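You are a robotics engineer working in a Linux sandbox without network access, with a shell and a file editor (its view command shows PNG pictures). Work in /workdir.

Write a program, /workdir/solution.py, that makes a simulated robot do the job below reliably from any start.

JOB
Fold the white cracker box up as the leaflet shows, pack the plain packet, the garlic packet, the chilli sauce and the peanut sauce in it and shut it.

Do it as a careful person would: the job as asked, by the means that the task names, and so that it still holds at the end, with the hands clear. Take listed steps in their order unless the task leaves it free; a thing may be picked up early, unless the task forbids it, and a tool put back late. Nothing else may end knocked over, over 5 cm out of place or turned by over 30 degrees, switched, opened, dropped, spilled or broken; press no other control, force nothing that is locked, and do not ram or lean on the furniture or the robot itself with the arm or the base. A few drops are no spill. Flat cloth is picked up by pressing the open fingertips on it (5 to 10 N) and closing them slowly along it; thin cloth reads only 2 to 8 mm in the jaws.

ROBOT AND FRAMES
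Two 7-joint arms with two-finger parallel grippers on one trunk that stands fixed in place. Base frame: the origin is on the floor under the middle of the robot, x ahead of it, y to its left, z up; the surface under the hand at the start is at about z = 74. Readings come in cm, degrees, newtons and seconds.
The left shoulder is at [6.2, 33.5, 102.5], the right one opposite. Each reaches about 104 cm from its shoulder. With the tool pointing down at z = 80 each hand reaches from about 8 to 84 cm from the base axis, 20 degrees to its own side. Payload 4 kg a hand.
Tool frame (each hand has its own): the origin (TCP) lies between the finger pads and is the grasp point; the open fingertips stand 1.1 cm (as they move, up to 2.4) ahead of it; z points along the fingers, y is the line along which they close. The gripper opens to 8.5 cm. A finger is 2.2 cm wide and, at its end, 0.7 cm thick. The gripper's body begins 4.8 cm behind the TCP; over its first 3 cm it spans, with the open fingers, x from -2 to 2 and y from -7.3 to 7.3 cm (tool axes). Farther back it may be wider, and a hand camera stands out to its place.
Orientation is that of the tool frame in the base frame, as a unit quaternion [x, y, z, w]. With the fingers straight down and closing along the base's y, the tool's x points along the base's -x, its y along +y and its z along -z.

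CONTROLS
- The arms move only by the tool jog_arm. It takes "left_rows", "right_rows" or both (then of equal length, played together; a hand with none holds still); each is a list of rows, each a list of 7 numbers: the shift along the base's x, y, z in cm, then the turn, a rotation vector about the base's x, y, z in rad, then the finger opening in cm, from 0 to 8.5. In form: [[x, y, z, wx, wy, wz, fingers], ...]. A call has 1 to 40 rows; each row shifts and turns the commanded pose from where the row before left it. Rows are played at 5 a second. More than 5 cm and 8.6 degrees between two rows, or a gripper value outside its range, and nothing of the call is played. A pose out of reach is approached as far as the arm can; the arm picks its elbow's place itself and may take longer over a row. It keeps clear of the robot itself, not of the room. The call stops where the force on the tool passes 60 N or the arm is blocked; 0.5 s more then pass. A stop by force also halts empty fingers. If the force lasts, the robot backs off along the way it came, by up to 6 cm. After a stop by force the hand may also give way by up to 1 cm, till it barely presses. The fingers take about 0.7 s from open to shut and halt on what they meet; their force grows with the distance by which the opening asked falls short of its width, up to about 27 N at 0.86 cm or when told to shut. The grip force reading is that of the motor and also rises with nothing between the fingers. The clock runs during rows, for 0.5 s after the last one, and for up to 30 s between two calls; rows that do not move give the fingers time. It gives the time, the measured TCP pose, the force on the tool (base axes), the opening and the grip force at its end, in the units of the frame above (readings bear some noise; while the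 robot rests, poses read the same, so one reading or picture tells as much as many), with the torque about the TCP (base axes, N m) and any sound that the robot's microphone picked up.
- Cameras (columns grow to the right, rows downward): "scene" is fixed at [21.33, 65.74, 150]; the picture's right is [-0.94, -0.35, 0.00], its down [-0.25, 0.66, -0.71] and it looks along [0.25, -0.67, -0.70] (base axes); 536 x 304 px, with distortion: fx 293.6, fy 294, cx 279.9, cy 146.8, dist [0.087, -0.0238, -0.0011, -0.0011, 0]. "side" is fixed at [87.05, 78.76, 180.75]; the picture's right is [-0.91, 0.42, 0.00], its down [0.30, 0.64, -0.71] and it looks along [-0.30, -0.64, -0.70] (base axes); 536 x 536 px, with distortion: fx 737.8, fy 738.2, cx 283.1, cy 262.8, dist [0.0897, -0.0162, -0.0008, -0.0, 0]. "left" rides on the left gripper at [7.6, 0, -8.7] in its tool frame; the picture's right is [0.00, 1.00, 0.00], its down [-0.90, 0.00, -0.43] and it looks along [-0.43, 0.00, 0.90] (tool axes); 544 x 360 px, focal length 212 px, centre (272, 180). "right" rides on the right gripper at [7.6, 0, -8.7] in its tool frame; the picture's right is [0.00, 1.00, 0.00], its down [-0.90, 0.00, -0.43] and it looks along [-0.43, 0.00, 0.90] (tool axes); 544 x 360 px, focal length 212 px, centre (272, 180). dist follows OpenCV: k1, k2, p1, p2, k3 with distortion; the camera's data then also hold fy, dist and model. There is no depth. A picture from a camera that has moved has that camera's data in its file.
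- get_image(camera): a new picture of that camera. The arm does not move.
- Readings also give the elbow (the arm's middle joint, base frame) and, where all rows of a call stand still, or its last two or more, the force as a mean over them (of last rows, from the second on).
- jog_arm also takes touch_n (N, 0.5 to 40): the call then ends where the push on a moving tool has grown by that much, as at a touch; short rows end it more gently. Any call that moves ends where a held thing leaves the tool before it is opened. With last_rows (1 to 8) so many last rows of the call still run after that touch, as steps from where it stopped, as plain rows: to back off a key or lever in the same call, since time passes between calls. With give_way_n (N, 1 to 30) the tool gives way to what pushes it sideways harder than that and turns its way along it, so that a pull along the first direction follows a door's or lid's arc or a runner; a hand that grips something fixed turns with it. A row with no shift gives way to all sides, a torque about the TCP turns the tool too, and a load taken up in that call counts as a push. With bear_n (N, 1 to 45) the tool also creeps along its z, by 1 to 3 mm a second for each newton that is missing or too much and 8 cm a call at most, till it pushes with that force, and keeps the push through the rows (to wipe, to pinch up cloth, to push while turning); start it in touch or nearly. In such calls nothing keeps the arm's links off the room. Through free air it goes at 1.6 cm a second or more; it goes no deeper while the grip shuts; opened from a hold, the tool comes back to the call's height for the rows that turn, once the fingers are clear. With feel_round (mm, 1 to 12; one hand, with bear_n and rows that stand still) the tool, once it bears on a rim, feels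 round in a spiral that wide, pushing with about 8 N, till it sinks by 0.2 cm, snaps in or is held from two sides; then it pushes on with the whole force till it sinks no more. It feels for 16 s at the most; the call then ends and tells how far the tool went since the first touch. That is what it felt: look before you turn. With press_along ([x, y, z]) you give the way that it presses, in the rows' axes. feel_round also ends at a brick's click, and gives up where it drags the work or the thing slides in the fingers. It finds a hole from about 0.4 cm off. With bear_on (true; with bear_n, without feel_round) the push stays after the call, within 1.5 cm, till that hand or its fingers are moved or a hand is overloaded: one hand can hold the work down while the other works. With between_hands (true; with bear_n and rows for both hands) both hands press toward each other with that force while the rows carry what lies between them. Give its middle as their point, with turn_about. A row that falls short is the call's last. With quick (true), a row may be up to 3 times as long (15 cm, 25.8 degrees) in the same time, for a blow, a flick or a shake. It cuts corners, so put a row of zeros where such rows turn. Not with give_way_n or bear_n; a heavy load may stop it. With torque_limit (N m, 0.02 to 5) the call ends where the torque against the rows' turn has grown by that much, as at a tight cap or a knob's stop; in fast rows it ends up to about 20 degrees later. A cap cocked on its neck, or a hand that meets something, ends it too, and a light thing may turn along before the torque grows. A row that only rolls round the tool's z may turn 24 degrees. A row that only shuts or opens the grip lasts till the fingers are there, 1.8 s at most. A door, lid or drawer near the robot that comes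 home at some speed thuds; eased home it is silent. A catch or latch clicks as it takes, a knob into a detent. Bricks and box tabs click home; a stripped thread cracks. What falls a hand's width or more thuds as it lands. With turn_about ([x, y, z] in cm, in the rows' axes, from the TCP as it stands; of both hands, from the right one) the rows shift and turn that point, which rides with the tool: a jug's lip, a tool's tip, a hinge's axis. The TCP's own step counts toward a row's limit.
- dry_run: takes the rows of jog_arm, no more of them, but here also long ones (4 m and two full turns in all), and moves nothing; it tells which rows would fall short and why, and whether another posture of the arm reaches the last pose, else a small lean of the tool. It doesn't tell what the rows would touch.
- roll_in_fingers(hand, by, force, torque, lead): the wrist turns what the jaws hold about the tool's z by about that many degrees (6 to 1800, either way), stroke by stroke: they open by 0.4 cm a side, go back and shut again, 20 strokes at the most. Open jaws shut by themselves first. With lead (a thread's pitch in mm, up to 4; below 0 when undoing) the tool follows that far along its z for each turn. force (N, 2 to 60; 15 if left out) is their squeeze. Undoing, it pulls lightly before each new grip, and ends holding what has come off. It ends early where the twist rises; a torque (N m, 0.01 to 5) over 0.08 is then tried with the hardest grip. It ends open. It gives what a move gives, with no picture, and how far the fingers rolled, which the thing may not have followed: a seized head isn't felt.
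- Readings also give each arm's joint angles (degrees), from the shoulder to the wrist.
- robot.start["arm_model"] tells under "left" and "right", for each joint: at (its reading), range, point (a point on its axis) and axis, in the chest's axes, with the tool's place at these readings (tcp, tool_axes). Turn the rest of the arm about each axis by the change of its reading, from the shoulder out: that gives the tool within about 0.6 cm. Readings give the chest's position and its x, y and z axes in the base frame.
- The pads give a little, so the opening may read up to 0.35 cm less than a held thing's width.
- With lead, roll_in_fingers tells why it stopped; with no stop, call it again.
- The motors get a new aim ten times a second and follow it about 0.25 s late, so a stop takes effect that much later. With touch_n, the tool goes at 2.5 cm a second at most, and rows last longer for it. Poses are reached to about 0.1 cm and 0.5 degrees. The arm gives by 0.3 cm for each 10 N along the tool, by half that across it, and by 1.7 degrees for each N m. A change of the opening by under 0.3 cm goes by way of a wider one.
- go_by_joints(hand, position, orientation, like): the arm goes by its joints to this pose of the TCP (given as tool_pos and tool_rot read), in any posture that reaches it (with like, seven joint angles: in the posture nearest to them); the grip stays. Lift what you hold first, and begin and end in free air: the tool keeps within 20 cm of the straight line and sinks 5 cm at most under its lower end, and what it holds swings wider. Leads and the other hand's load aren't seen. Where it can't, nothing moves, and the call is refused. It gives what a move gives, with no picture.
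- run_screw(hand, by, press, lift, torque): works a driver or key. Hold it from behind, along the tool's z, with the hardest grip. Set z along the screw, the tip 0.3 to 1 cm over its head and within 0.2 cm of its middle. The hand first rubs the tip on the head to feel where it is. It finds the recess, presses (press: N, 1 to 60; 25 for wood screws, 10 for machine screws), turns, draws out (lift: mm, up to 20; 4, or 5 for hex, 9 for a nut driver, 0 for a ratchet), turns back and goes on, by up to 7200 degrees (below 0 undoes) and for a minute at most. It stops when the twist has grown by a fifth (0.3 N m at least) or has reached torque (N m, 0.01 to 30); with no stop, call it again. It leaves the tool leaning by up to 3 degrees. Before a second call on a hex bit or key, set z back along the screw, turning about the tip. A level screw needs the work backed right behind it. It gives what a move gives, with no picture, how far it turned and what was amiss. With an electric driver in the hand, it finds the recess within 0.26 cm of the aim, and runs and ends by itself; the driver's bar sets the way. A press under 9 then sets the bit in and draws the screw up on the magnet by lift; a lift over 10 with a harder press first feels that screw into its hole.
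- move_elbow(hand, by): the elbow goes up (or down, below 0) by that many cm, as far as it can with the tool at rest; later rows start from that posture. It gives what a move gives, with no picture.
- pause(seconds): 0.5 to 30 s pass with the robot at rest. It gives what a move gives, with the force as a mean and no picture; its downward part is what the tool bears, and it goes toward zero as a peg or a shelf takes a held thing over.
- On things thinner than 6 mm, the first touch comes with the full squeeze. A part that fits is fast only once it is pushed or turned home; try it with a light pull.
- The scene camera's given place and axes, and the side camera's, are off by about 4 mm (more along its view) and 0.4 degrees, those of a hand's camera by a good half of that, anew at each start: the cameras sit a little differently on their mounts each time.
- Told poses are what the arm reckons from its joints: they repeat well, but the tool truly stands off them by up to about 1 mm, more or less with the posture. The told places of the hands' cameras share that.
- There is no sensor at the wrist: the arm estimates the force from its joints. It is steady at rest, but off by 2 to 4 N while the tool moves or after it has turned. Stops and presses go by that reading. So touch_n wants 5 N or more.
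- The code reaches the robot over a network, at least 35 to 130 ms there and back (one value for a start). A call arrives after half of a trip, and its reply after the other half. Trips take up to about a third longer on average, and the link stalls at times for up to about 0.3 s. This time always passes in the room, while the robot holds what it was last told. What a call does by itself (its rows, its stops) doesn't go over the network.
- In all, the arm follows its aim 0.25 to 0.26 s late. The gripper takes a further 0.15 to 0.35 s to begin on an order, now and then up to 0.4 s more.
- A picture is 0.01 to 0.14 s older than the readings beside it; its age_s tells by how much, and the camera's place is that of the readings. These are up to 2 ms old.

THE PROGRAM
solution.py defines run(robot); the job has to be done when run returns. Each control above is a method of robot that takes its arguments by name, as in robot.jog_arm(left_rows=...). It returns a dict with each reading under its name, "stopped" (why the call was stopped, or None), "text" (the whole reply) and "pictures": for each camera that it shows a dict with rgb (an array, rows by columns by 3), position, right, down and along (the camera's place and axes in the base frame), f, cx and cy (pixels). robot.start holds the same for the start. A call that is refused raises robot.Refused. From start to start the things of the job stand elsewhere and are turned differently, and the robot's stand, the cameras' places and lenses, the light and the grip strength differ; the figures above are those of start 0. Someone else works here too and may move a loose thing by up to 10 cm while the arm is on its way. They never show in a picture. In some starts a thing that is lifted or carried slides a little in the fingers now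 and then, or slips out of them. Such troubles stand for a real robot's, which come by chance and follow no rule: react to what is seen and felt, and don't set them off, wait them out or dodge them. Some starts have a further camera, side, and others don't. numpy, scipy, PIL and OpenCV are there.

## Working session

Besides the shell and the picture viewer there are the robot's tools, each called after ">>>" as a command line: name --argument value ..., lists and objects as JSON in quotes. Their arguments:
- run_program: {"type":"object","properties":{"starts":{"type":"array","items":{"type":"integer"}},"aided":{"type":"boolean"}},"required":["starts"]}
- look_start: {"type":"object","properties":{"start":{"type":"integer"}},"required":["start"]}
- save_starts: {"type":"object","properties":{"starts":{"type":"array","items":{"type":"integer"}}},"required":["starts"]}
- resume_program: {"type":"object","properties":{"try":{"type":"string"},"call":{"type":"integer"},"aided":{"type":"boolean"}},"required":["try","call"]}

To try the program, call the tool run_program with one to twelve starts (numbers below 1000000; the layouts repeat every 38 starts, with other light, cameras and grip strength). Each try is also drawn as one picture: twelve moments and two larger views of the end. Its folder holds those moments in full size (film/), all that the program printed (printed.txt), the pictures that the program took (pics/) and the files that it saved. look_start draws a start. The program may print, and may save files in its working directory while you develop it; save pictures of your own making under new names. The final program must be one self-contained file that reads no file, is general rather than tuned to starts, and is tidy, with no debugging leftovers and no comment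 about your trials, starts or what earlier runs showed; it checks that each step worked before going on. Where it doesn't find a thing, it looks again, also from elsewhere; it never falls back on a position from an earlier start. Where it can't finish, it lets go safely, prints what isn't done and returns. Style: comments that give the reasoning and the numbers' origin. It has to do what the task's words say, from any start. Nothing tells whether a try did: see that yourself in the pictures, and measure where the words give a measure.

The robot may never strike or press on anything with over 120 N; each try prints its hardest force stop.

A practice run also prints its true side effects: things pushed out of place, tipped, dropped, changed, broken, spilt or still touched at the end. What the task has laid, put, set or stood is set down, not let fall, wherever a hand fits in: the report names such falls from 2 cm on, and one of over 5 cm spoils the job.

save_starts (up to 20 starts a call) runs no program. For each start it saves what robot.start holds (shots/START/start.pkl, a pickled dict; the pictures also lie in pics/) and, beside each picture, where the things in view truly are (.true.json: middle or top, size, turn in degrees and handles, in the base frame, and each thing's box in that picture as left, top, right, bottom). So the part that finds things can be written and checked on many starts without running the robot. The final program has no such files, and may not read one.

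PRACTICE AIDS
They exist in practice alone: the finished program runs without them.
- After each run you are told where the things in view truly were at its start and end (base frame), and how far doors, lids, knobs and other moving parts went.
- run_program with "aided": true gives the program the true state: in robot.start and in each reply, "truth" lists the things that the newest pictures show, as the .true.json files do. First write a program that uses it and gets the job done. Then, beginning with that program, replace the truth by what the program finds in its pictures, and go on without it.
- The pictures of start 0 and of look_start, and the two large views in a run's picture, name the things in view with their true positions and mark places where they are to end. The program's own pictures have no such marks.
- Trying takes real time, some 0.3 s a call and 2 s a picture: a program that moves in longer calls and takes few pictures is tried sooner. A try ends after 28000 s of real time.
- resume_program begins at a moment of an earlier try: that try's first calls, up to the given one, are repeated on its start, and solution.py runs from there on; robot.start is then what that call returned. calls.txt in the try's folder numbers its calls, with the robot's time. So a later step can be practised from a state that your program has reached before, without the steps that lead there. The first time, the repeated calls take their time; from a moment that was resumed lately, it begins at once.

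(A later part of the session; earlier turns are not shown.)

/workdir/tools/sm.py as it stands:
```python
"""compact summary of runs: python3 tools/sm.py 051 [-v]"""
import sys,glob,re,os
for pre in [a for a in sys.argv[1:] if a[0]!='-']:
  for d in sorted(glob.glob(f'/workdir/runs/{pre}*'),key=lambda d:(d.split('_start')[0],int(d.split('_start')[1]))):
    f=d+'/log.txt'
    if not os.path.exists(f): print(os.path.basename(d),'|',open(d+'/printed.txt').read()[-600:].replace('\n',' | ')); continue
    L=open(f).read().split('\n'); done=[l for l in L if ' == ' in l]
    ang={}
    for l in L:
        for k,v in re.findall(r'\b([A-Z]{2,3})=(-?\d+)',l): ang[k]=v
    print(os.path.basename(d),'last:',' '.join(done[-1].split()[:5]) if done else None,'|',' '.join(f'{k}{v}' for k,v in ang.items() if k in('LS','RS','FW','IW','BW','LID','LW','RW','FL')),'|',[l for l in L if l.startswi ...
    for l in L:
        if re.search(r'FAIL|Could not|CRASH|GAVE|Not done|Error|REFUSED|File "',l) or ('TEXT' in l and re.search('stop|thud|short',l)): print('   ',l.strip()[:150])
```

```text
truly, parts that move: white cracker box back wall turns from 90 (shut) to 0 (open) degrees: -0 at the start, -0.2 to 90.5 on the way, 87.3 at the end; white cracker box lid turns from 90 (shut) to 0 (open) degrees: 0 at the start, -3 to 91.9 on the way, 91.6 at the end; white cracker box right back ear turns from 90 (shut) to 0 (open) degrees: 0 at the start, -78.9 to 152.7 on the way, 87.4 at the end; white cracker box right lid wing turns from 90 (shut) to 0 (open) degrees: 0 at the start, 0 to 172 on the way, 100.4 at the end; white cracker box left back ear turns from 90 (shut) to 0 (open) degrees: 0 at the start, -78.9 to 153 on the way, 89.4 at the end; white cracker box inner wall turns from 90 (shut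) to 0 (open) degrees: 0 at the start, 0 to 109 on the way, 86.7 at the end; white cracker box right side turns from 90 (shut) to 0 (open) degrees: 0 at the start, 0 to 161.2 on the way, 90.5 at the end; white cracker box left lid wing turns from 90 (shut) to 0 (open) degrees: 0 at the start, 0 to 172 on the way, 99.7 at the end

start 29: the program ran to its end; ended at 757 s after 363 calls; force stops 0; side effects: none; picture: runs/067_start29/film.png
truly, at the start (base frame, cm): white cracker box middle [58.9, -0.3, 74.1], turned 6.0 degrees; plain packet middle [53.1, -29.9, 75.7], turned -146.0 degrees; white cracker box inside top [58.8, -0.1, 74.3], turned 6.0 degrees; garlic packet middle [40.2, -35.3, 75.7], turned 6.0 degrees; chilli sauce middle [63.2, -29.3, 75.7], turned 12.0 degrees; peanut sauce middle [67.2, -41.6, 75.7], turned -23.0 degrees; white cracker box left side middle [46.9, -1.5, 74.1], turned to 0.0 degrees (shut 90.0, open 0.0); white cracker box back wall middle [57.7, 10.3, 74.1], turned to -0.0 degrees (shut 90.0, open 0.0); white cracker box left back ear middle [45.8, 8.9, 74.1], turned to 0.0 degrees (shut 90.0, open 0.0); white cracker box front wall middle [60.0, -10.8, 74.1], turned to -0.0 degrees (shut 90.0, open 0.0); white cracker box left front ear middle [48.0, -12.2, 74.1], turned to -0.0 degrees (shut 90.0, open 0.0); white cracker box wall top middle [60.3, -13.5, 74.1], turned to -0.0 degrees (shut 90.0, open 0.0); white cracker box right side middle [70.9, 1.0, 74.1], turned to 0.0 degrees (shut 90.0, open 0.0); white cracker box right back ear middle [69.7, 11.5, 74.1], turned to 0.0 degrees (shut 90.0, open 0.0); white cracker box inner wall middle [60.6, -16.2, 74.1], turned to 0.0 degrees (shut 90.0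, open 0.0); white cracker box lid middle [56.6, 20.3, 74.1], turned to 0.0 degrees (shut 90.0, open 0.0)
truly, at the end (base frame, cm): white cracker box middle [48.4, -4.3, 74.1], turned 1.0 degrees; plain packet middle [45.8, -0.2, 76.0], turned -180.0 degrees; white cracker box inside top [48.4, -4.2, 74.3], turned 1.0 degrees; garlic packet middle [45.7, -6.9, 76.0], turned 1.0 degrees; chilli sauce middle [53.5, -0.3, 76.0], turned 11.0 degrees; peanut sauce middle [53.4, -6.5, 76.0], turned -67.0 degrees; white cracker box left lid wing middle [39.5, -4.0, 77.1], turned to 98.9 degrees (shut 90.0, open 0.0); white cracker box left side middle [38.8, -4.4, 76.6], turned to 90.2 degrees (shut 90.0, open 0.0); white cracker box left front ear middle [41.8, -12.2, 76.5], turned to 89.6 degrees (shut 90.0, open 0.0); white cracker box wall top middle [48.5, -12.2, 79.0], turned to 90.3 degrees (shut 90.0, open 0.0); white cracker box lid middle [48.4, -3.6, 78.9], turned to 92.6 degrees (shut 90.0, open 0.0); white cracker box lid flap middle [48.5, -11.3, 77.0], turned to 87.0 degrees (shut 90.0, open 0.0); white cracker box left back ear middle [41.4, 3.4, 76.5], turned to 89.4 degrees (shut 90.0, open 0.0); white cracker box inner wall middle [48.5, -11.8, 76.6], turned to 88.9 degrees (shut 90.0, open 0.0); white cracker box front wall middle [48.5, -12.5, 76.6], turned to 89.4 degrees (shut 90.0, open 0.0); white cracker box back wall middle [48.3, 3.9, 76.6], turned to 87.4 degrees (shut 90.0, open 0.0)
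truly, parts that move: white cracker box left side turns from 90 (shut) to 0 (open) degrees: 0 at the start, 0 to 161.4 on the way, 90.2 at the end; white cracker box back wall turns from 90 (shut) to 0 (open) degrees: -0 at the start, -0.2 to 90.5 on the way, 87.4 at the end; white cracker box left back ear turns from 90 (shut) to 0 (open) degrees: 0 at the start, -78.8 to 154.8 on the way, 89.4 at the end; white cracker box front wall turns from 90 (shut) to 0 (open) degrees: -0 at the start, -0 to 90.9 on the way, 89.4 at the end; white cracker box left front ear turns from 90 (shut) to 0 (open) degrees: -0 at the start, -78.9 to 146.9 on the way, 89.6 at the end; white cracker box wall top turns from 90 (shut) to 0 (open) degrees: -0 at the start, -0 to 97.9 on the way, 90.3 at the end; white cracker box right side turns from 90 (shut) to 0 (open) degrees: 0 at the start, 0 to 161.4 on the way, 90.1 at the end; white cracker box right back ear turns from 90 (shut) to 0 (open) degrees: 0 at the start, -78.9 to 148.6 on the way, 85.8 at the end

start 30: the program ran to its end; ended at 768 s after 357 calls; force stops 0; side effects: none; picture: runs/067_start30/film.png
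truly, at the start (base frame, cm): white cracker box middle [45.7, -0.4, 74.1], turned 3.0 degrees; plain packet middle [33.5, -27.4, 75.7], turned 96.0 degrees; white cracker box inside top [45.7, -0.2, 74.3], turned 3.0 degrees; garlic packet middle [52.8, -41.5, 75.7], turned -48.0 degrees; chilli sauce middle [62.3, -30.4, 75.7], turned 153.0 degrees; peanut sauce middle [46.5, -30.2, 75.7], turned -31.0 degrees; white cracker box back wall middle [45.1, 10.2, 74.1], turned to -0.0 degrees (shut 90.0, open 0.0); white cracker box right back ear middle [57.2, 10.8, 74.1], turned to 0.0 degrees (shut 90.0, open 0.0); white cracker box left back ear middle [33.1, 9.5, 74.1], turned to 0.0 degrees (shut 90.0, open 0.0); white cracker box right side middle [57.8, 0.3, 74.1], turned to 0.0 degrees (shut 90.0, open 0.0); white cracker box left side middle [33.7, -1.0, 74.1], turned to 0.0 degrees (shut 90.0, open 0.0); white cracker box lid middle [44.6, 20.2, 74.1], turned to 0.0 degrees (shut 90.0, open 0.0); white cracker box front wall middle [46.3, -10.9, 74.1], turned to -0.0 degrees (shut 90.0, open 0.0); white cracker box right lid wing middle [55.6, 21.1, 74.1], turned to 0.0 degrees (shut 90.0, open 0.0); white cracker box left lid wing middle [33.5, 19.9, 74.1], turned to 0.0 degrees (shut 90.0, open 0.0); white cracker box wall top middle [46.5, -13.7, 74.1], turned to -0.0 degrees (shut 90.0, open 0.0)
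truly, at the end (base frame, cm): white cracker box middle [39.3, -11.8, 74.1], turned -8.0 degrees; plain packet middle [37.3, -7.5, 76.0], turned 172.0 degrees; white cracker box inside top [39.3, -11.7, 74.3], turned -8.0 degrees; garlic packet middle [36.2, -14.3, 76.0], turned -8.0 degrees; chilli sauce middle [45.0, -9.0, 76.0], turned 160.0 degrees; peanut sauce middle [43.9, -15.5, 76.0], turned -21.0 degrees; white cracker box left lid wing middle [30.5, -10.2, 77.1], turned to 99.1 degrees (shut 90.0, open 0.0); white cracker box left side middle [29.7, -10.4, 76.6], turned to 90.0 degrees (shut 90.0, open 0.0); white cracker box left front ear middle [31.5, -18.6, 76.6], turned to 89.6 degrees (shut 90.0, open 0.0); white cracker box wall top middle [38.2, -19.6, 78.9], turned to 92.9 degrees (shut 90.0, open 0.0); white cracker box lid middle [39.4, -11.1, 79.0], turned to 92.4 degrees (shut 90.0, open 0.0); white cracker box lid flap middle [38.3, -18.8, 77.0], turned to 87.2 degrees (shut 90.0, open 0.0); white cracker box inner wall middle [38.2, -19.2, 76.6], turned to 86.3 degrees (shut 90.0, open 0.0); white cracker box left back ear middle [33.5, -3.1, 76.5], turned to 89.4 degrees (shut 90.0, open 0.0); white cracker box front wall middle [38.1, -19.9, 76.6], turned to 89.4 degrees (shut 90.0, open 0.0); white cracker box back wall middle [40.5, -3.7, 76.6], turned to 87.4 degrees (shut 90.0, open 0.0)
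truly, parts that move: white cracker box back wall turns from 90 (shut) to 0 (open) degrees: -0 at the start, -0.3 to 90.5 on the way, 87.4 at the end; white cracker box right back ear turns from 90 (shut) to 0 (open) degrees: 0 at the start, -78.9 to 153.6 on the way, 89 at the end; white cracker box left back ear turns from 90 (shut) to 0 (open) degrees: 0 at the start, -78.9 to 154.8 on the way, 89.4 at the end; white cracker box right side turns from 90 (shut) to 0 (open) degrees: 0 at the start, 0 to 161.2 on the way, 90 at the end; white cracker box left side turns from 90 (shut) to 0 (open) degrees: 0 at the start, 0 to 161.3 on the way, 90 at the end; white cracker box lid turns from 90 (shut) to 0 (open) degrees: 0 at the start, -3.2 to 92.4 on the way, 92.4 at the end; white cracker box front wall turns from 90 (shut) to 0 (open) degrees: -0 at the start, -0 to 90.9 on the way, 89.4 at the end; white cracker box right lid wing turns from 90 (shut) to 0 (open) degrees: 0 at the start, 0 to 172 on the way, 100.7 at the end

start 31: the program ran to its end; ended at 782 s after 366 calls; force stops 0; side effects: none; picture: runs/067_start31/film.png
truly, at the start (base frame, cm): white cracker box middle [44.4, -3.7, 74.1], turned 8.0 degrees; plain packet middle [41.7, -40.8, 75.7], turned -51.0 degrees; white cracker box inside top [44.4, -3.5, 74.3], turned 8.0 degrees; garlic packet middle [43.2, -27.9, 75.7], turned -163.0 degrees; chilli sauce middle [53.1, -37.1, 75.7], turned 158.0 degrees; peanut sauce middle [63.8, -26.2, 75.7], turned -53.0 degrees; white cracker box right back ear middle [54.9, 8.4, 74.1], turned to 0.0 degrees (shut 90.0, open 0.0); white cracker box right side middle [56.4, -2.0, 74.1], turned to 0.0 degrees (shut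 90.0, open 0.0); white cracker box back wall middle [43.0, 6.8, 74.1], turned to -0.0 degrees (shut 90.0, open 0.0); white cracker box right lid wing middle [52.5, 18.6, 74.1], turned to 0.0 degrees (shut 90.0, open 0.0); white cracker box left front ear middle [34.0, -16.0, 74.1], turned to -0.0 degrees (shut 90.0, open 0.0); white cracker box right front ear middle [57.9, -12.6, 74.1], turned to -0.0 degrees (shut 90.0, open 0.0); white cracker box lid middle [41.6, 16.8, 74.1], turned to 0.0 degrees (shut 90.0, open 0.0); white cracker box inner wall middle [46.7, -19.5, 74.1], turned to -0.0 degrees (shut 90.0, open 0.0); white cracker box front wall middle [45.9, -14.1, 74.1], turned to -0.0 degrees (shut 90.0, open 0.0); white cracker box wall top middle [46.3, -16.9, 74.1], turned to -0.0 degrees (shut 90.0, open 0.0)
truly, at the end (base frame, cm): white cracker box middle [44.3, -7.1, 74.1], turned -14.0 degrees; plain packet middle [42.7, -2.7, 76.0], turned -14.0 degrees; white cracker box inside top [44.4, -7.0, 74.3], turned -14.0 degrees; garlic packet middle [41.1, -9.2, 76.0], turned 166.0 degrees; chilli sauce middle [50.3, -4.9, 76.0], turned -171.0 degrees; peanut sauce middle [48.6, -11.2, 76.0], turned -52.0 degrees; white cracker box left lid wing middle [35.8, -4.6, 77.2], turned to 98.7 degrees (shut 90.0, open 0.0); white cracker box left side middle [35.0, -4.8, 76.6], turned to 90.1 degrees (shut 90.0, open 0.0); white cracker box left front ear middle [35.9, -13.1, 76.5], turned to 89.6 degrees (shut 90.0, open 0.0); white cracker box wall top middle [42.4, -14.8, 78.9], turned to 92.2 degrees (shut 90.0, open 0.0); white cracker box lid middle [44.5, -6.5, 79.1], turned to 91.8 degrees (shut 90.0, open 0.0); white cracker box lid flap middle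 [42.6, -14.0, 77.2], turned to 87.7 degrees (shut 90.0, open 0.0); white cracker box inner wall middle [42.5, -14.4, 76.6], turned to 86.9 degrees (shut 90.0, open 0.0); white cracker box left back ear middle [39.5, 2.1, 76.5], turned to 90.4 degrees (shut 90.0, open 0.0); white cracker box front wall middle [42.3, -15.1, 76.6], turned to 89.4 degrees (shut 90.0, open 0.0); white cracker box back wall middle [46.4, 0.9, 76.6], turned to 87.4 degrees (shut 90.0, open 0.0)
truly, parts that move: white cracker box right back ear turns from 90 (shut) to 0 (open) degrees: 0 at the start, -78.9 to 151.6 on the way, 88.2 at the end; white cracker box right side turns from 90 (shut) to 0 (open) degrees: 0 at the start, 0 to 161.4 on the way, 90 at the end; white cracker box back wall turns from 90 (shut) to 0 (open) degrees: -0 at the start, -0.3 to 90.5 on the way, 87.4 at the end; white cracker box right lid wing turns from 90 (shut) to 0 (open) degrees: 0 at the start, 0 to 172 on the way, 100.7 at the end; white cracker box left front ear turns from 90 (shut) to 0 (open) degrees: -0 at the start, -78.8 to 145.1 on the way, 89.6 at the end; white cracker box right front ear turns from 90 (shut) to 0 (open) degrees: -0 at the start, -78.9 to 139.3 on the way, 89.6 at the end; white cracker box lid turns from 90 (shut) to 0 (open) degrees: 0 at the start, -10 to 91.9 on the way, 91.8 at the end; white cracker box inner wall turns from 90 (shut) to 0 (open) degrees: -0 at the start, -0 to 108.6 on the way, 86.9 at the end

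start 32: the program ran to its end; ended at 520 s after 264 calls; force stops 1, the hardest at 62 N; side effects: none; picture: runs/067_start32/film.png
truly, at the start (base frame, cm): white cracker box middle [52.8, -9.6, 74.1], turned -17.0 degrees; plain packet middle [38.8, -36.3, 75.7], turned -11.0 degrees; white cracker box inside top [52.8, -9.5, 74.3], turned -17.0 degrees; garlic packet middle [49.6, -39.2, 75.7], turned -83.0 degrees; chilli sauce middle [67.3, -33.2, 75.7], turned -55.0 degrees; peanut sauce middle [61.1, -42.1, 75.7], turned -126.0 degrees; white cracker box left side middle [41.2, -6.1, 74.1], turned to 0.0 degrees (shut 90.0, open 0.0); white cracker box left back ear middle [44.4, 4.0, 74.1], turned to 0.0 degrees (shut 90.0, open 0.0); white cracker box left front ear middle [38.1, -16.3, 74.1], turned to 0.0 degrees (shut 90.0, open 0.0); white cracker box back wall middle [55.9, 0.5, 74.1], turned to 0.0 degrees (shut 90.0, open 0.0); white cracker box front wall middle [49.6, -19.7, 74.1], turned to -0.0 degrees (shut 90.0, open 0.0); white cracker box left lid wing middle [48.4, 13.6, 74.1], turned to 0.0 degrees (shut 90.0, open 0.0); white cracker box inner wall middle [48.0, -24.9, 74.2], turned to 0.0 degrees (shut 90.0, open 0.0); white cracker box wall top middle [48.8, -22.3, 74.2], turned to -0.0 degrees (shut 90.0, open 0.0); white cracker box lid middle [58.9, 10.1, 74.1], turned to -0.0 degrees (shut 90.0, open 0.0); white cracker box right side middle [64.3, -13.2, 74.1], turned to 0.0 degrees (shut 90.0, open 0.0)
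truly, at the end (base frame, cm): white cracker box middle [42.2, -0.6, 74.1], turned -4.0 degrees; plain packet middle [38.8, -36.3, 75.7], turned -11.0 degrees; white cracker box inside top [42.2, -0.4, 74.3], turned -4.0 degrees; garlic packet middle [49.6, -39.2, 75.7], turned -83.0 degrees; chilli sauce middle [67.3, -33.2, 75.7], turned -55.0 degrees; peanut sauce middle [61.1, -42.1, 75.7], turned -126.0 degrees; white cracker box inner wall middle [41.3, -13.4, 78.2], turned to 59.2 degrees (shut 90.0, open 0.0); white cracker box left back ear middle [35.8, 7.8, 76.5], turned to 87.1 degrees (shut 90.0, open 0.0); white cracker box right back ear middle [49.7, 6.9, 76.5], turned to 86.1 degrees (shut 90.0, open 0.0); white cracker box right front ear middle [48.3, -9.1, 76.5], turned to 85.1 degrees (shut 90.0, open 0.0); white cracker box left front ear middle [34.9, -8.2, 76.5], turned to 83.6 degrees (shut 90.0, open 0.0); white cracker box wall top middle [41.3, -13.6, 75.6], turned to 27.9 degrees (shut 90.0, open 0.0); white cracker box back wall middle [43.0, 10.0, 74.2], turned to 1.8 degrees (shut 90.0, open 0.0); white cracker box front wall middle [41.5, -11.1, 74.8], turned to 15.1 degrees (shut 90.0, open 0.0); white cracker box left side middle [32.6, 0.1, 76.6], turned to 90.3 degrees (shut 90.0, open 0.0); white cracker box right side middle [51.8, -1.3, 76.6], turned to 90.8 degrees (shut 90.0, open 0.0)
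truly, parts that move: white cracker box left side turns from 90 (shut) to 0 (open) degrees: 0 at the start, 0 to 161.3 on the way, 90.3 at the end; white cracker box left back ear turns from 90 (shut) to 0 (open) degrees: 0 at the start, -78.9 to 150.2 on the way, 87.1 at the end; white cracker box left front ear turns from 90 (shut) to 0 (open) degrees: 0 at the start, -78.9 to 145.5 on the way, 83.6 at the end; white cracker box back wall turns from 90 (shut) to 0 (open) degrees: 0 at the start, 0 to 11.2 on the way, 1.8 at the end; white cracker box front wall turns from 90 (shut) to 0 (open) degrees: -0 at the start, -0.1 to 90.7 on the way, 15.1 at the end; white cracker box left lid wing turns from 90 (shut) to 0 (open) degrees: 0 at the start, 0 to 0.4 on the way, 0.4 at the end; white cracker box inner wall turns from 90 (shut) to 0 (open) degrees: 0 at the start, 0 to 117.4 on the way, 59.2 at the end; white cracker box wall top turns from 90 (shut) to 0 (open) degrees: -0 at the start, -0 to 98.4 on the way, 27.9 at the end

start 34: the program ran to its end; ended at 779 s after 370 calls; force stops 0; side effects: none; picture: runs/067_start34/film.png
truly, at the start (base frame, cm): white cracker box middle [63.6, 3.9, 74.1], turned -4.0 degrees; plain packet middle [54.3, -27.0, 75.7], turned -41.0 degrees; white cracker box inside top [63.6, 4.1, 74.3], turned -4.0 degrees; garlic packet middle [49.8, -43.8, 75.7], turned 159.0 degrees; chilli sauce middle [74.1, -45.0, 75.7], turned -92.0 degrees; peanut sauce middle [64.1, -41.2, 75.7], turned -84.0 degrees; white cracker box left side middle [51.5, 4.7, 74.1], turned to 0.0 degrees (shut 90.0, open 0.0); white cracker box left front ear middle [50.9, -6.0, 74.1], turned to -0.0 degrees (shut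 90.0, open 0.0); white cracker box left back ear middle [52.2, 15.2, 74.1], turned to 0.0 degrees (shut 90.0, open 0.0); white cracker box front wall middle [62.9, -6.6, 74.1], turned to -0.0 degrees (shut 90.0, open 0.0); white cracker box wall top middle [62.7, -9.4, 74.1], turned to -0.0 degrees (shut 90.0, open 0.0); white cracker box back wall middle [64.2, 14.5, 74.1], turned to -0.0 degrees (shut 90.0, open 0.0); white cracker box inner wall middle [62.5, -12.0, 74.1], turned to 0.0 degrees (shut 90.0, open 0.0); white cracker box left lid wing middle [53.9, 25.5, 74.1], turned to 0.0 degrees (shut 90.0, open 0.0); white cracker box lid middle [64.9, 24.5, 74.1], turned to 0.0 degrees (shut 90.0, open 0.0); white cracker box right side middle [75.6, 3.2, 74.1], turned to 0.0 degrees (shut 90.0, open 0.0)
truly, at the end (base frame, cm): white cracker box middle [50.1, -5.8, 74.1], turned 0.0 degrees; plain packet middle [47.2, -1.6, 76.0], turned -1.0 degrees; white cracker box inside top [50.1, -5.6, 74.3], turned 0.0 degrees; garlic packet middle [47.4, -8.7, 76.0], turned -179.0 degrees; chilli sauce middle [55.5, -1.9, 76.0], turned -79.0 degrees; peanut sauce middle [55.3, -8.3, 76.0], turned -82.0 degrees; white cracker box left lid wing middle [41.2, -5.4, 77.1], turned to 98.1 degrees (shut 90.0, open 0.0); white cracker box left side middle [40.5, -5.9, 76.6], turned to 90.1 degrees (shut 90.0, open 0.0); white cracker box left front ear middle [43.4, -13.7, 76.5], turned to 89.6 degrees (shut 90.0, open 0.0); white cracker box wall top middle [50.2, -13.7, 78.9], turned to 92.3 degrees (shut 90.0, open 0.0); white cracker box lid middle [50.1, -5.1, 78.9], turned to 92.8 degrees (shut 90.0, open 0.0); white cracker box lid flap middle [50.2, -12.8, 76.9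], turned to 86.8 degrees (shut 90.0, open 0.0); white cracker box inner wall middle [50.2, -13.3, 76.6], turned to 86.9 degrees (shut 90.0, open 0.0); white cracker box left back ear middle [43.1, 2.0, 76.5], turned to 89.7 degrees (shut 90.0, open 0.0); white cracker box front wall middle [50.2, -14.0, 76.6], turned to 89.4 degrees (shut 90.0, open 0.0); white cracker box back wall middle [50.1, 2.5, 76.6], turned to 87.4 degrees (shut 90.0, open 0.0)
truly, parts that move: white cracker box left side turns from 90 (shut) to 0 (open) degrees: 0 at the start, 0 to 161.2 on the way, 90.1 at the end; white cracker box left front ear turns from 90 (shut) to 0 (open) degrees: -0 at the start, -78.9 to 143.8 on the way, 89.6 at the end; white cracker box left back ear turns from 90 (shut) to 0 (open) degrees: 0 at the start, -78.8 to 158.8 on the way, 89.7 at the end; white cracker box front wall turns from 90 (shut) to 0 (open) degrees: -0 at the start, -0 to 90.9 on the way, 89.4 at the end; white cracker box wall top turns from 90 (shut) to 0 (open) degrees: -0 at the start, -0 to 97.3 on the way, 92.3 at the end; white cracker box back wall turns from 90 (shut) to 0 (open) degrees: -0 at the start, -0.2 to 90.5 on the way, 87.4 at the end; white cracker box inner wall turns from 90 (shut) to 0 (open) degrees: 0 at the start, 0 to 109.2 on the way, 86.9 at the end; white cracker box left lid wing turns from 90 (shut) to 0 (open) degrees: 0 at the start, -0.1 to 172 on the way, 98.1 at the end

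start 35: the program ran to its end; ended at 750 s after 362 calls; force stops 0; side effects: none; picture: runs/067_start35/film.png
truly, at the start (base frame, cm): white cracker box middle [53.0, -10.1, 74.1], turned 20.0 degrees; plain packet middle [41.0, -31.1, 75.7], turned 30.0 degrees; white cracker box inside top [53.0, -9.9, 74.3], turned 20.0 degrees; garlic packet middle [60.0, -44.2, 75.7], turned -31.0 degrees; chilli sauce middle [65.1, -33.5, 75.7], turned -119.0 degrees; peanut sauce middle [74.7, -36.2, 75.7], turned 44.0 degrees; white cracker box left back ear middle [38.1, -4.2, 74.1], turned to 0.0 degrees (shut 90.0, open 0.0); white cracker box left lid wing middle [35.6, 5.9, 74.1], turned to 0.0 degrees (shut 90.0, open 0.0); white cracker box left front ear middle [45.3, -24.2, 74.1], turned to -0.0 degrees (shut 90.0, open 0.0); white cracker box back wall middle [49.5, -0.1, 74.1], turned to -0.0 degrees (shut 90.0, open 0.0); white cracker box lid middle [46.1, 9.4, 74.1], turned to -0.0 degrees (shut 90.0, open 0.0); white cracker box left side middle [41.7, -14.1, 74.1], turned to 0.0 degrees (shut 90.0, open 0.0); white cracker box inner wall middle [58.4, -25.1, 74.1], turned to 0.0 degrees (shut 90.0, open 0.0); white cracker box lid flap middle [42.8, 18.4, 74.1], turned to 0.0 degrees (shut 90.0, open 0.0); white cracker box wall top middle [57.5, -22.6, 74.1], turned to -0.0 degrees (shut 90.0, open 0.0); white cracker box front wall middle [56.6, -20.0, 74.1], turned to -0.0 degrees (shut 90.0, open 0.0)
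truly, at the end (base frame, cm): white cracker box middle [53.5, -10.8, 74.1], turned 20.0 degrees; plain packet middle [49.6, -7.8, 76.0], turned 20.0 degrees; white cracker box inside top [53.4, -10.7, 74.3], turned 20.0 degrees; garlic packet middle [51.5, -14.4, 76.0], turned 21.0 degrees; chilli sauce middle [57.1, -5.5, 76.0], turned -115.0 degrees; peanut sauce middle [59.2, -11.4, 76.0], turned 48.0 degrees; white cracker box left lid wing middle [45.0, -13.6, 77.1], turned to 98.3 degrees (shut 90.0, open 0.0); white cracker box left side middle [44.4, -14.2, 76.6], turned to 90.0 degrees (shut 90.0, open 0.0); white cracker box left front ear middle [49.9, -20.5, 76.6], turned to 89.6 degrees (shut 90.0, open 0.0); white cracker box wall top middle [56.2, -18.2, 78.9], turned to 93.2 degrees (shut 90.0, open 0.0); white cracker box lid middle [53.2, -10.1, 78.9], turned to 92.7 degrees (shut 90.0, open 0.0); white cracker box lid flap middle [55.9, -17.4, 77.0], turned to 86.9 degrees (shut 90.0, open 0.0); white cracker box left back ear middle [44.2, -5.9, 76.5], turned to 89.4 degrees (shut 90.0, open 0.0); white cracker box inner wall middle [56.1, -17.8, 76.6], turned to 86.0 degrees (shut 90.0, open 0.0); white cracker box front wall middle [56.3, -18.5, 76.6], turned to 89.4 degrees (shut 90.0, open 0.0); white cracker box back wall middle [50.6, -3.1, 76.6], turned to 87.4 degrees (shut 90.0, open 0.0)
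truly, parts that move: white cracker box left back ear turns from 90 (shut) to 0 (open) degrees: 0 at the start, -78.9 to 151.8 on the way, 89.4 at the end; white cracker box left lid wing turns from 90 (shut) to 0 (open) degrees: 0 at the start, 0 to 172 on the way, 98.3 at the end; white cracker box left front ear turns from 90 (shut) to 0 (open) degrees: -0 at the start, -78.9 to 143 on the way, 89.6 at the end; white cracker box back wall turns from 90 (shut) to 0 (open) degrees: -0 at the start, -0.4 to 90.5 on the way, 87.4 at the end; white cracker box lid turns from 90 (shut) to 0 (open) degrees: -0 at the start, -1.9 to 92.7 on the way, 92.7 at the end; white cracker box left side turns from 90 (shut) to 0 (open) degrees: 0 at the start, 0 to 161.5 on the way, 90 at the end; white cracker box inner wall turns from 90 (shut) to 0 (open) degrees: 0 at the start, 0 to 108.4 on the way, 86 at the end; white cracker box lid flap turns from 90 (shut) to 0 (open) degrees: 0 at the start, -0.1 to 142.6 on the way, 86.9 at the end

start 36: the program ran to its end; ended at 754 s after 374 calls; force stops 0; side effects: none; picture: runs/067_start36/film.png
truly, at the start (base frame, cm): white cracker box middle [57.2, -1.6, 74.1], turned -16.0 degrees; plain packet middle [53.0, -47.1, 75.7], turned 46.0 degrees; white cracker box inside top [57.3, -1.5, 74.3], turned -16.0 degrees; garlic packet middle [53.7, -33.3, 75.7], turned 75.0 degrees; chilli sauce middle [44.8, -25.3, 75.7], turned -165.0 degrees; peanut sauce middle [62.5, -31.6, 75.7], turned -6.0 degrees; white cracker box front wall middle [54.3, -11.8, 74.1], turned to -0.0 degrees (shut 90.0, open 0.0); white cracker box left side middle [45.6, 1.7, 74.1], turned to 0.0 degrees (shut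 90.0, open 0.0); white cracker box wall top middle [53.6, -14.4, 74.1], turned to -0.0 degrees (shut 90.0, open 0.0); white cracker box back wall middle [60.1, 8.6, 74.1], turned to -0.0 degrees (shut 90.0, open 0.0); white cracker box left front ear middle [42.7, -8.7, 74.1], turned to -0.0 degrees (shut 90.0, open 0.0); white cracker box inner wall middle [52.9, -17.0, 74.1], turned to 0.0 degrees (shut 90.0, open 0.0); white cracker box right side middle [68.8, -4.9, 74.1], turned to 0.0 degrees (shut 90.0, open 0.0); white cracker box left back ear middle [48.5, 11.8, 74.1], turned to 0.0 degrees (shut 90.0, open 0.0); white cracker box right front ear middle [65.9, -15.2, 74.1], turned to -0.0 degrees (shut 90.0, open 0.0); white cracker box right back ear middle [71.7, 5.2, 74.1], turned to 0.0 degrees (shut 90.0, open 0.0)
truly, at the end (base frame, cm): white cracker box middle [47.5, -9.5, 74.1], turned 3.0 degrees; plain packet middle [44.7, -5.4, 76.0], turned 3.0 degrees; white cracker box inside top [47.5, -9.3, 74.3], turned 3.0 degrees; garlic packet middle [44.8, -12.3, 76.0], turned 3.0 degrees; chilli sauce middle [52.4, -5.5, 76.0], turned -162.0 degrees; peanut sauce middle [52.5, -12.0, 76.0], turned -3.0 degrees; white cracker box left lid wing middle [38.5, -9.6, 77.2], turned to 97.4 degrees (shut 90.0, open 0.0); white cracker box left side middle [37.8, -10.1, 76.6], turned to 90.1 degrees (shut 90.0, open 0.0); white cracker box left front ear middle [41.2, -17.7, 76.5], turned to 89.6 degrees (shut 90.0, open 0.0); white cracker box wall top middle [47.9, -17.3, 78.9], turned to 94.7 degrees (shut 90.0, open 0.0); white cracker box lid middle [47.4, -8.8, 79.1], turned to 91.7 degrees (shut 90.0, open 0.0); white cracker box lid flap middle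 [47.9, -16.5, 77.2], turned to 87.7 degrees (shut 90.0, open 0.0); white cracker box left back ear middle [40.1, -2.1, 76.5], turned to 89.4 degrees (shut 90.0, open 0.0); white cracker box inner wall middle [47.9, -17.0, 76.5], turned to 84.4 degrees (shut 90.0, open 0.0); white cracker box front wall middle [48.0, -17.7, 76.6], turned to 89.4 degrees (shut 90.0, open 0.0); white cracker box back wall middle [47.0, -1.2, 76.6], turned to 87.3 degrees (shut 90.0, open 0.0)
truly, parts that move: white cracker box front wall turns from 90 (shut) to 0 (open) degrees: -0 at the start, -0 to 91 on the way, 89.4 at the end; white cracker box left side turns from 90 (shut) to 0 (open) degrees: 0 at the start, 0 to 161.3 on the way, 90.1 at the end; white cracker box wall top turns from 90 (shut) to 0 (open) degrees: -0 at the start, -0 to 98.3 on the way, 94.7 at the end; white cracker box back wall turns from 90 (shut) to 0 (open) degrees: -0 at the start, -0.6 to 90.5 on the way, 87.3 at the end; white cracker box left front ear turns from 90 (shut) to 0 (open) degrees: -0 at the start, -78.9 to 143.6 on the way, 89.6 at the end; white cracker box inner wall turns from 90 (shut) to 0 (open) degrees: 0 at the start, 0 to 109 on the way, 84.4 at the end; white cracker box right side turns from 90 (shut) to 0 (open) degrees: 0 at the start, 0 to 161.4 on the way, 90.2 at the end; white cracker box left back ear turns from 90 (shut) to 0 (open) degrees: 0 at the start, -78.8 to 153.4 on the way, 89.4 at the end

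start 37: the program ran to its end; ended at 730 s after 355 calls; force stops 0; side effects: none; picture: runs/067_start37/film.png
truly, at the start (base frame, cm): white cracker box middle [49.8, -3.7, 74.1], turned 8.0 degrees; plain packet middle [37.6, -33.5, 75.7], turned -94.0 degrees; white cracker box inside top [49.8, -3.6, 74.3], turned 8.0 degrees; garlic packet middle [54.3, -34.0, 75.7], turned -110.0 degrees; chilli sauce middle [63.2, -27.4, 75.7], turned 97.0 degrees; peanut sauce middle [64.7, -35.6, 75.7], turned 148.0 degrees; white cracker box left side middle [37.9, -5.3, 74.1], turned to 0.0 degrees (shut 90.0, open 0.0); white cracker box left back ear middle [36.5, 5.1, 74.1], turned to 0.0 degrees (shut 90.0, open 0.0); white cracker box back wall middle [48.4, 6.8, 74.1], turned to -0.0 degrees (shut 90.0, open 0.0); white cracker box left front ear middle [39.3, -16.0, 74.1], turned to -0.0 degrees (shut 90.0, open 0.0); white cracker box left lid wing middle [36.1, 15.6, 74.1], turned to 0.0 degrees (shut 90.0, open 0.0); white cracker box front wall middle [51.2, -14.2, 74.1], turned to -0.0 degrees (shut 90.0, open 0.0); white cracker box lid middle [47.1, 16.7, 74.1], turned to 0.0 degrees (shut 90.0, open 0.0); white cracker box wall top middle [51.6, -16.9, 74.1], turned to -0.0 degrees (shut 90.0, open 0.0); white cracker box inner wall middle [52.0, -19.6, 74.1], turned to 0.0 degrees (shut 90.0, open 0.0); white cracker box right side middle [61.8, -2.1, 74.1], turned to 0.0 degrees (shut 90.0, open 0.0)
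truly, at the end (base frame, cm): white cracker box middle [40.4, -11.7, 74.1], turned -4.0 degrees; plain packet middle [38.3, -7.1, 76.0], turned -4.0 degrees; white cracker box inside top [40.4, -11.6, 74.3], turned -4.0 degrees; garlic packet middle [37.4, -14.0, 76.0], turned 176.0 degrees; chilli sauce middle [45.8, -8.3, 76.0], turned 94.0 degrees; peanut sauce middle [45.3, -14.8, 76.0], turned 144.0 degrees; white cracker box left lid wing middle [31.5, -10.7, 77.1], turned to 96.9 degrees (shut 90.0, open 0.0); white cracker box left side middle [30.8, -11.1, 76.6], turned to 90.0 degrees (shut 90.0, open 0.0); white cracker box left front ear middle [33.2, -19.1, 76.6], turned to 89.6 degrees (shut 90.0, open 0.0); white cracker box wall top middle [39.9, -19.6, 78.9], turned to 94.5 degrees (shut 90.0, open 0.0); white cracker box lid middle [40.5, -11.0, 79.0], turned to 92.4 degrees (shut 90.0, open 0.0); white cracker box lid flap middle [40.0, -18.8, 77.0], turned to 87.2 degrees (shut 90.0, open 0.0); white cracker box left back ear middle [34.0, -3.4, 76.5], turned to 89.4 degrees (shut 90.0, open 0.0); white cracker box inner wall middle [39.9, -19.2, 76.5], turned to 84.6 degrees (shut 90.0, open 0.0); white cracker box front wall middle [39.9, -19.9, 76.6], turned to 89.4 degrees (shut 90.0, open 0.0); white cracker box back wall middle [41.0, -3.5, 76.6], turned to 87.4 degrees (shut 90.0, open 0.0)
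truly, parts that move: white cracker box left side turns from 90 (shut) to 0 (open) degrees: 0 at the start, 0 to 161.4 on the way, 90 at the end; white cracker box left back ear turns from 90 (shut) to 0 (open) degrees: 0 at the start, -78.9 to 152.4 on the way, 89.4 at the end; white cracker box back wall turns from 90 (shut) to 0 (open) degrees: -0 at the start, -0.2 to 90.5 on the way, 87.4 at the end; white cracker box left front ear turns from 90 (shut) to 0 (open) degrees: -0 at the start, -78.9 to 144 on the way, 89.6 at the end; white cracker box left lid wing turns from 90 (shut) to 0 (open) degrees: 0 at the start, 0 to 172 on the way, 96.9 at the end; white cracker box front wall turns from 90 (shut) to 0 (open) degrees: -0 at the start, -0 to 91 on the way, 89.4 at the end; white cracker box lid turns from 90 (shut) to 0 (open) degrees: 0 at the start, -1.7 to 92.4 on the way, 92.4 at the end; white cracker box wall top turns from 90 (shut) to 0 (open) degrees: -0 at the start, -0 to 98.1 on the way, 94.5 at the end

start 6: the program ran to its end; ended at 733 s after 357 calls; force stops 0; side effects: none; picture: runs/067_start6/film.png
truly, at the start (base frame, cm): white cracker box middle [47.1, -2.7, 74.1], turned 21.0 degrees; plain packet middle [64.5, -30.2, 75.7], turned 1.0 degrees; white cracker box inside top [47.0, -2.5, 74.3], turned 21.0 degrees; garlic packet middle [49.6, -32.1, 75.7], turned 92.0 degrees; chilli sauce middle [60.5, -38.4, 75.7], turned 25.0 degrees; peanut sauce middle [42.9, -42.7, 75.7], turned -42.0 degrees; white cracker box left back ear middle [32.1, 2.8, 74.1], turned to 0.0 degrees (shut 90.0, open 0.0); white cracker box left side middle [35.8, -7.0, 74.1], turned to 0.0 degrees (shut 90.0, open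 0.0); white cracker box back wall middle [43.3, 7.2, 74.1], turned to -0.0 degrees (shut 90.0, open 0.0); white cracker box left lid wing middle [29.2, 12.9, 74.1], turned to 0.0 degrees (shut 90.0, open 0.0); white cracker box lid middle [39.6, 16.6, 74.1], turned to -0.0 degrees (shut 90.0, open 0.0); white cracker box left front ear middle [39.7, -17.0, 74.1], turned to -0.0 degrees (shut 90.0, open 0.0); white cracker box front wall middle [50.9, -12.5, 74.1], turned to -0.0 degrees (shut 90.0, open 0.0); white cracker box inner wall middle [52.9, -17.6, 74.1], turned to -0.0 degrees (shut 90.0, open 0.0); white cracker box right back ear middle [54.5, 11.5, 74.1], turned to 0.0 degrees (shut 90.0, open 0.0); white cracker box wall top middle [51.9, -15.1, 74.1], turned to -0.0 degrees (shut 90.0, open 0.0)
truly, at the end (base frame, cm): white cracker box middle [39.8, -15.3, 74.1], turned 1.0 degrees; plain packet middle [36.7, -11.3, 76.0], turned 2.0 degrees; white cracker box inside top [39.8, -15.1, 74.3], turned 1.0 degrees; garlic packet middle [37.2, -18.0, 76.0], turned -179.0 degrees; chilli sauce middle [44.8, -11.3, 76.0], turned 29.0 degrees; peanut sauce middle [44.7, -17.9, 76.0], turned -116.0 degrees; white cracker box left lid wing middle [30.9, -15.1, 77.1], turned to 99.3 degrees (shut 90.0, open 0.0); white cracker box left side middle [30.2, -15.5, 76.6], turned to 90.3 degrees (shut 90.0, open 0.0); white cracker box left front ear middle [33.2, -23.3, 76.5], turned to 89.6 degrees (shut 90.0, open 0.0); white cracker box wall top middle [40.0, -23.2, 78.9], turned to 91.8 degrees (shut 90.0, open 0.0); white cracker box lid middle [39.8, -14.6, 78.9], turned to 92.6 degrees (shut 90.0, open 0.0); white cracker box lid flap middle [39.9,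 -22.3, 77.0], turned to 87.0 degrees (shut 90.0, open 0.0); white cracker box inner wall middle [40.0, -22.8, 76.6], turned to 87.3 degrees (shut 90.0, open 0.0); white cracker box left back ear middle [32.8, -7.6, 76.5], turned to 89.4 degrees (shut 90.0, open 0.0); white cracker box front wall middle [40.0, -23.5, 76.6], turned to 89.4 degrees (shut 90.0, open 0.0); white cracker box back wall middle [39.7, -7.0, 76.6], turned to 87.4 degrees (shut 90.0, open 0.0)
truly, parts that move: white cracker box left back ear turns from 90 (shut) to 0 (open) degrees: 0 at the start, -78.9 to 152.5 on the way, 89.4 at the end; white cracker box left side turns from 90 (shut) to 0 (open) degrees: 0 at the start, 0 to 161.3 on the way, 90.3 at the end; white cracker box back wall turns from 90 (shut) to 0 (open) degrees: -0 at the start, -0.3 to 90.5 on the way, 87.4 at the end; white cracker box left lid wing turns from 90 (shut) to 0 (open) degrees: 0 at the start, 0 to 172 on the way, 99.3 at the end; white cracker box lid turns from 90 (shut) to 0 (open) degrees: -0 at the start, -6.4 to 92.6 on the way, 92.6 at the end; white cracker box left front ear turns from 90 (shut) to 0 (open) degrees: -0 at the start, -78.9 to 140.6 on the way, 89.6 at the end; white cracker box front wall turns from 90 (shut) to 0 (open) degrees: -0 at the start, -0 to 91.2 on the way, 89.4 at the end; white cracker box inner wall turns from 90 (shut) to 0 (open) degrees: -0 at the start, -0 to 107.7 on the way, 87.3 at the end
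```

```bash
cd /workdir && python3 tools/sm.py 067 | grep -v "changed by as much\|TEXT.*left the tool"
```

```text
067_start6 last: 356 == 20 shut t=712 | LS90 RS90 FW91 IW86 RW101 LW101 FL87 BW87 LID93 | ['wait 92.6']
067_start26 last: 358 == 20 shut t=736 | LS88 RS88 FW88 IW85 RW101 LW99 FL87 BW87 LID92 | ['wait 92.1']
067_start27 last: 355 == 20 shut t=740 | LS90 RS90 FW90 IW85 RW101 LW102 FL87 BW87 LID93 | ['wait 92.6']
067_start28 last: 364 == 20 shut t=727 | LS91 RS91 FW91 IW85 RW101 LW101 FL88 BW87 LID92 | ['wait 91.6']
067_start29 last: 362 == 20 shut t=735 | LS90 RS90 FW90 IW88 RW101 LW101 FL87 BW87 LID93 | ['wait 92.6']
067_start30 last: 356 == 20 shut t=746 | LS90 RS90 FW89 IW85 RW101 LW102 FL87 BW87 LID92 | ['wait 92.4']
067_start31 last: 365 == 20 shut t=761 | LS90 RS90 FW90 IW86 RW101 LW101 FL88 BW87 LID92 | ['wait 91.8']
067_start32 last: 141 == 8 raise_front t=289 | LS90 RS90 FW13 IW59 BW2 | ['wait None']
    TEXT 160 stopped in row 3 (left hand): the force on the tool passed its limit at 62 N (the readings are from after the  -4,0,-0 6,1,-1
    160 FAIL 9 e(0.4,1.3,-0.3) LFE=89 RFE=99 FW=76 WT=5 IW=115 BW=11
    Could not roll the front wall over and lock it: a move of the right hand ended early: stopped in row 3 (left hand): the force on the tool passed its l
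    191 FAIL 9 e(0.1,2.7,0.1) WT=30 IW=63
    Could not roll the front wall over and lock it: the fingers missed the inner wall.
    213 FAIL 9 e(0.0,0.7,0.1) WT=28 IW=59
    Could not roll the front wall over and lock it: the fingers missed the inner wall.
    237 FAIL 9 e(0.2,0.2,0.4) WT=27 IW=58
    Could not roll the front wall over and lock it: the fingers missed the inner wall.
    260 FAIL 9 e(0.1,0.2,0.5) WT=28 IW=59
    Could not roll the front wall over and lock it: the fingers missed the inner wall.
    Not done: roll the front wall over and lock it; slide the box clear of the racks; fold the far wing up; fold the near wing up; fold the flap up; raise
067_start34 last: 369 == 20 shut t=757 | LS90 RS90 FW89 IW86 RW101 LW98 FL87 BW87 LID93 | ['wait 92.8']
067_start35 last: 361 == 20 shut t=728 | LS90 RS90 FW89 IW85 RW101 LW98 FL87 BW87 LID93 | ['wait 92.7']
067_start36 last: 373 == 20 shut t=732 | LS90 RS90 FW90 IW86 RW101 LW97 FL88 BW87 LID92 | ['wait 91.7']
067_start37 last: 354 == 20 shut t=708 | LS90 RS90 FW89 IW85 RW101 LW97 FL87 BW87 LID92 | ['wait 92.4']
```

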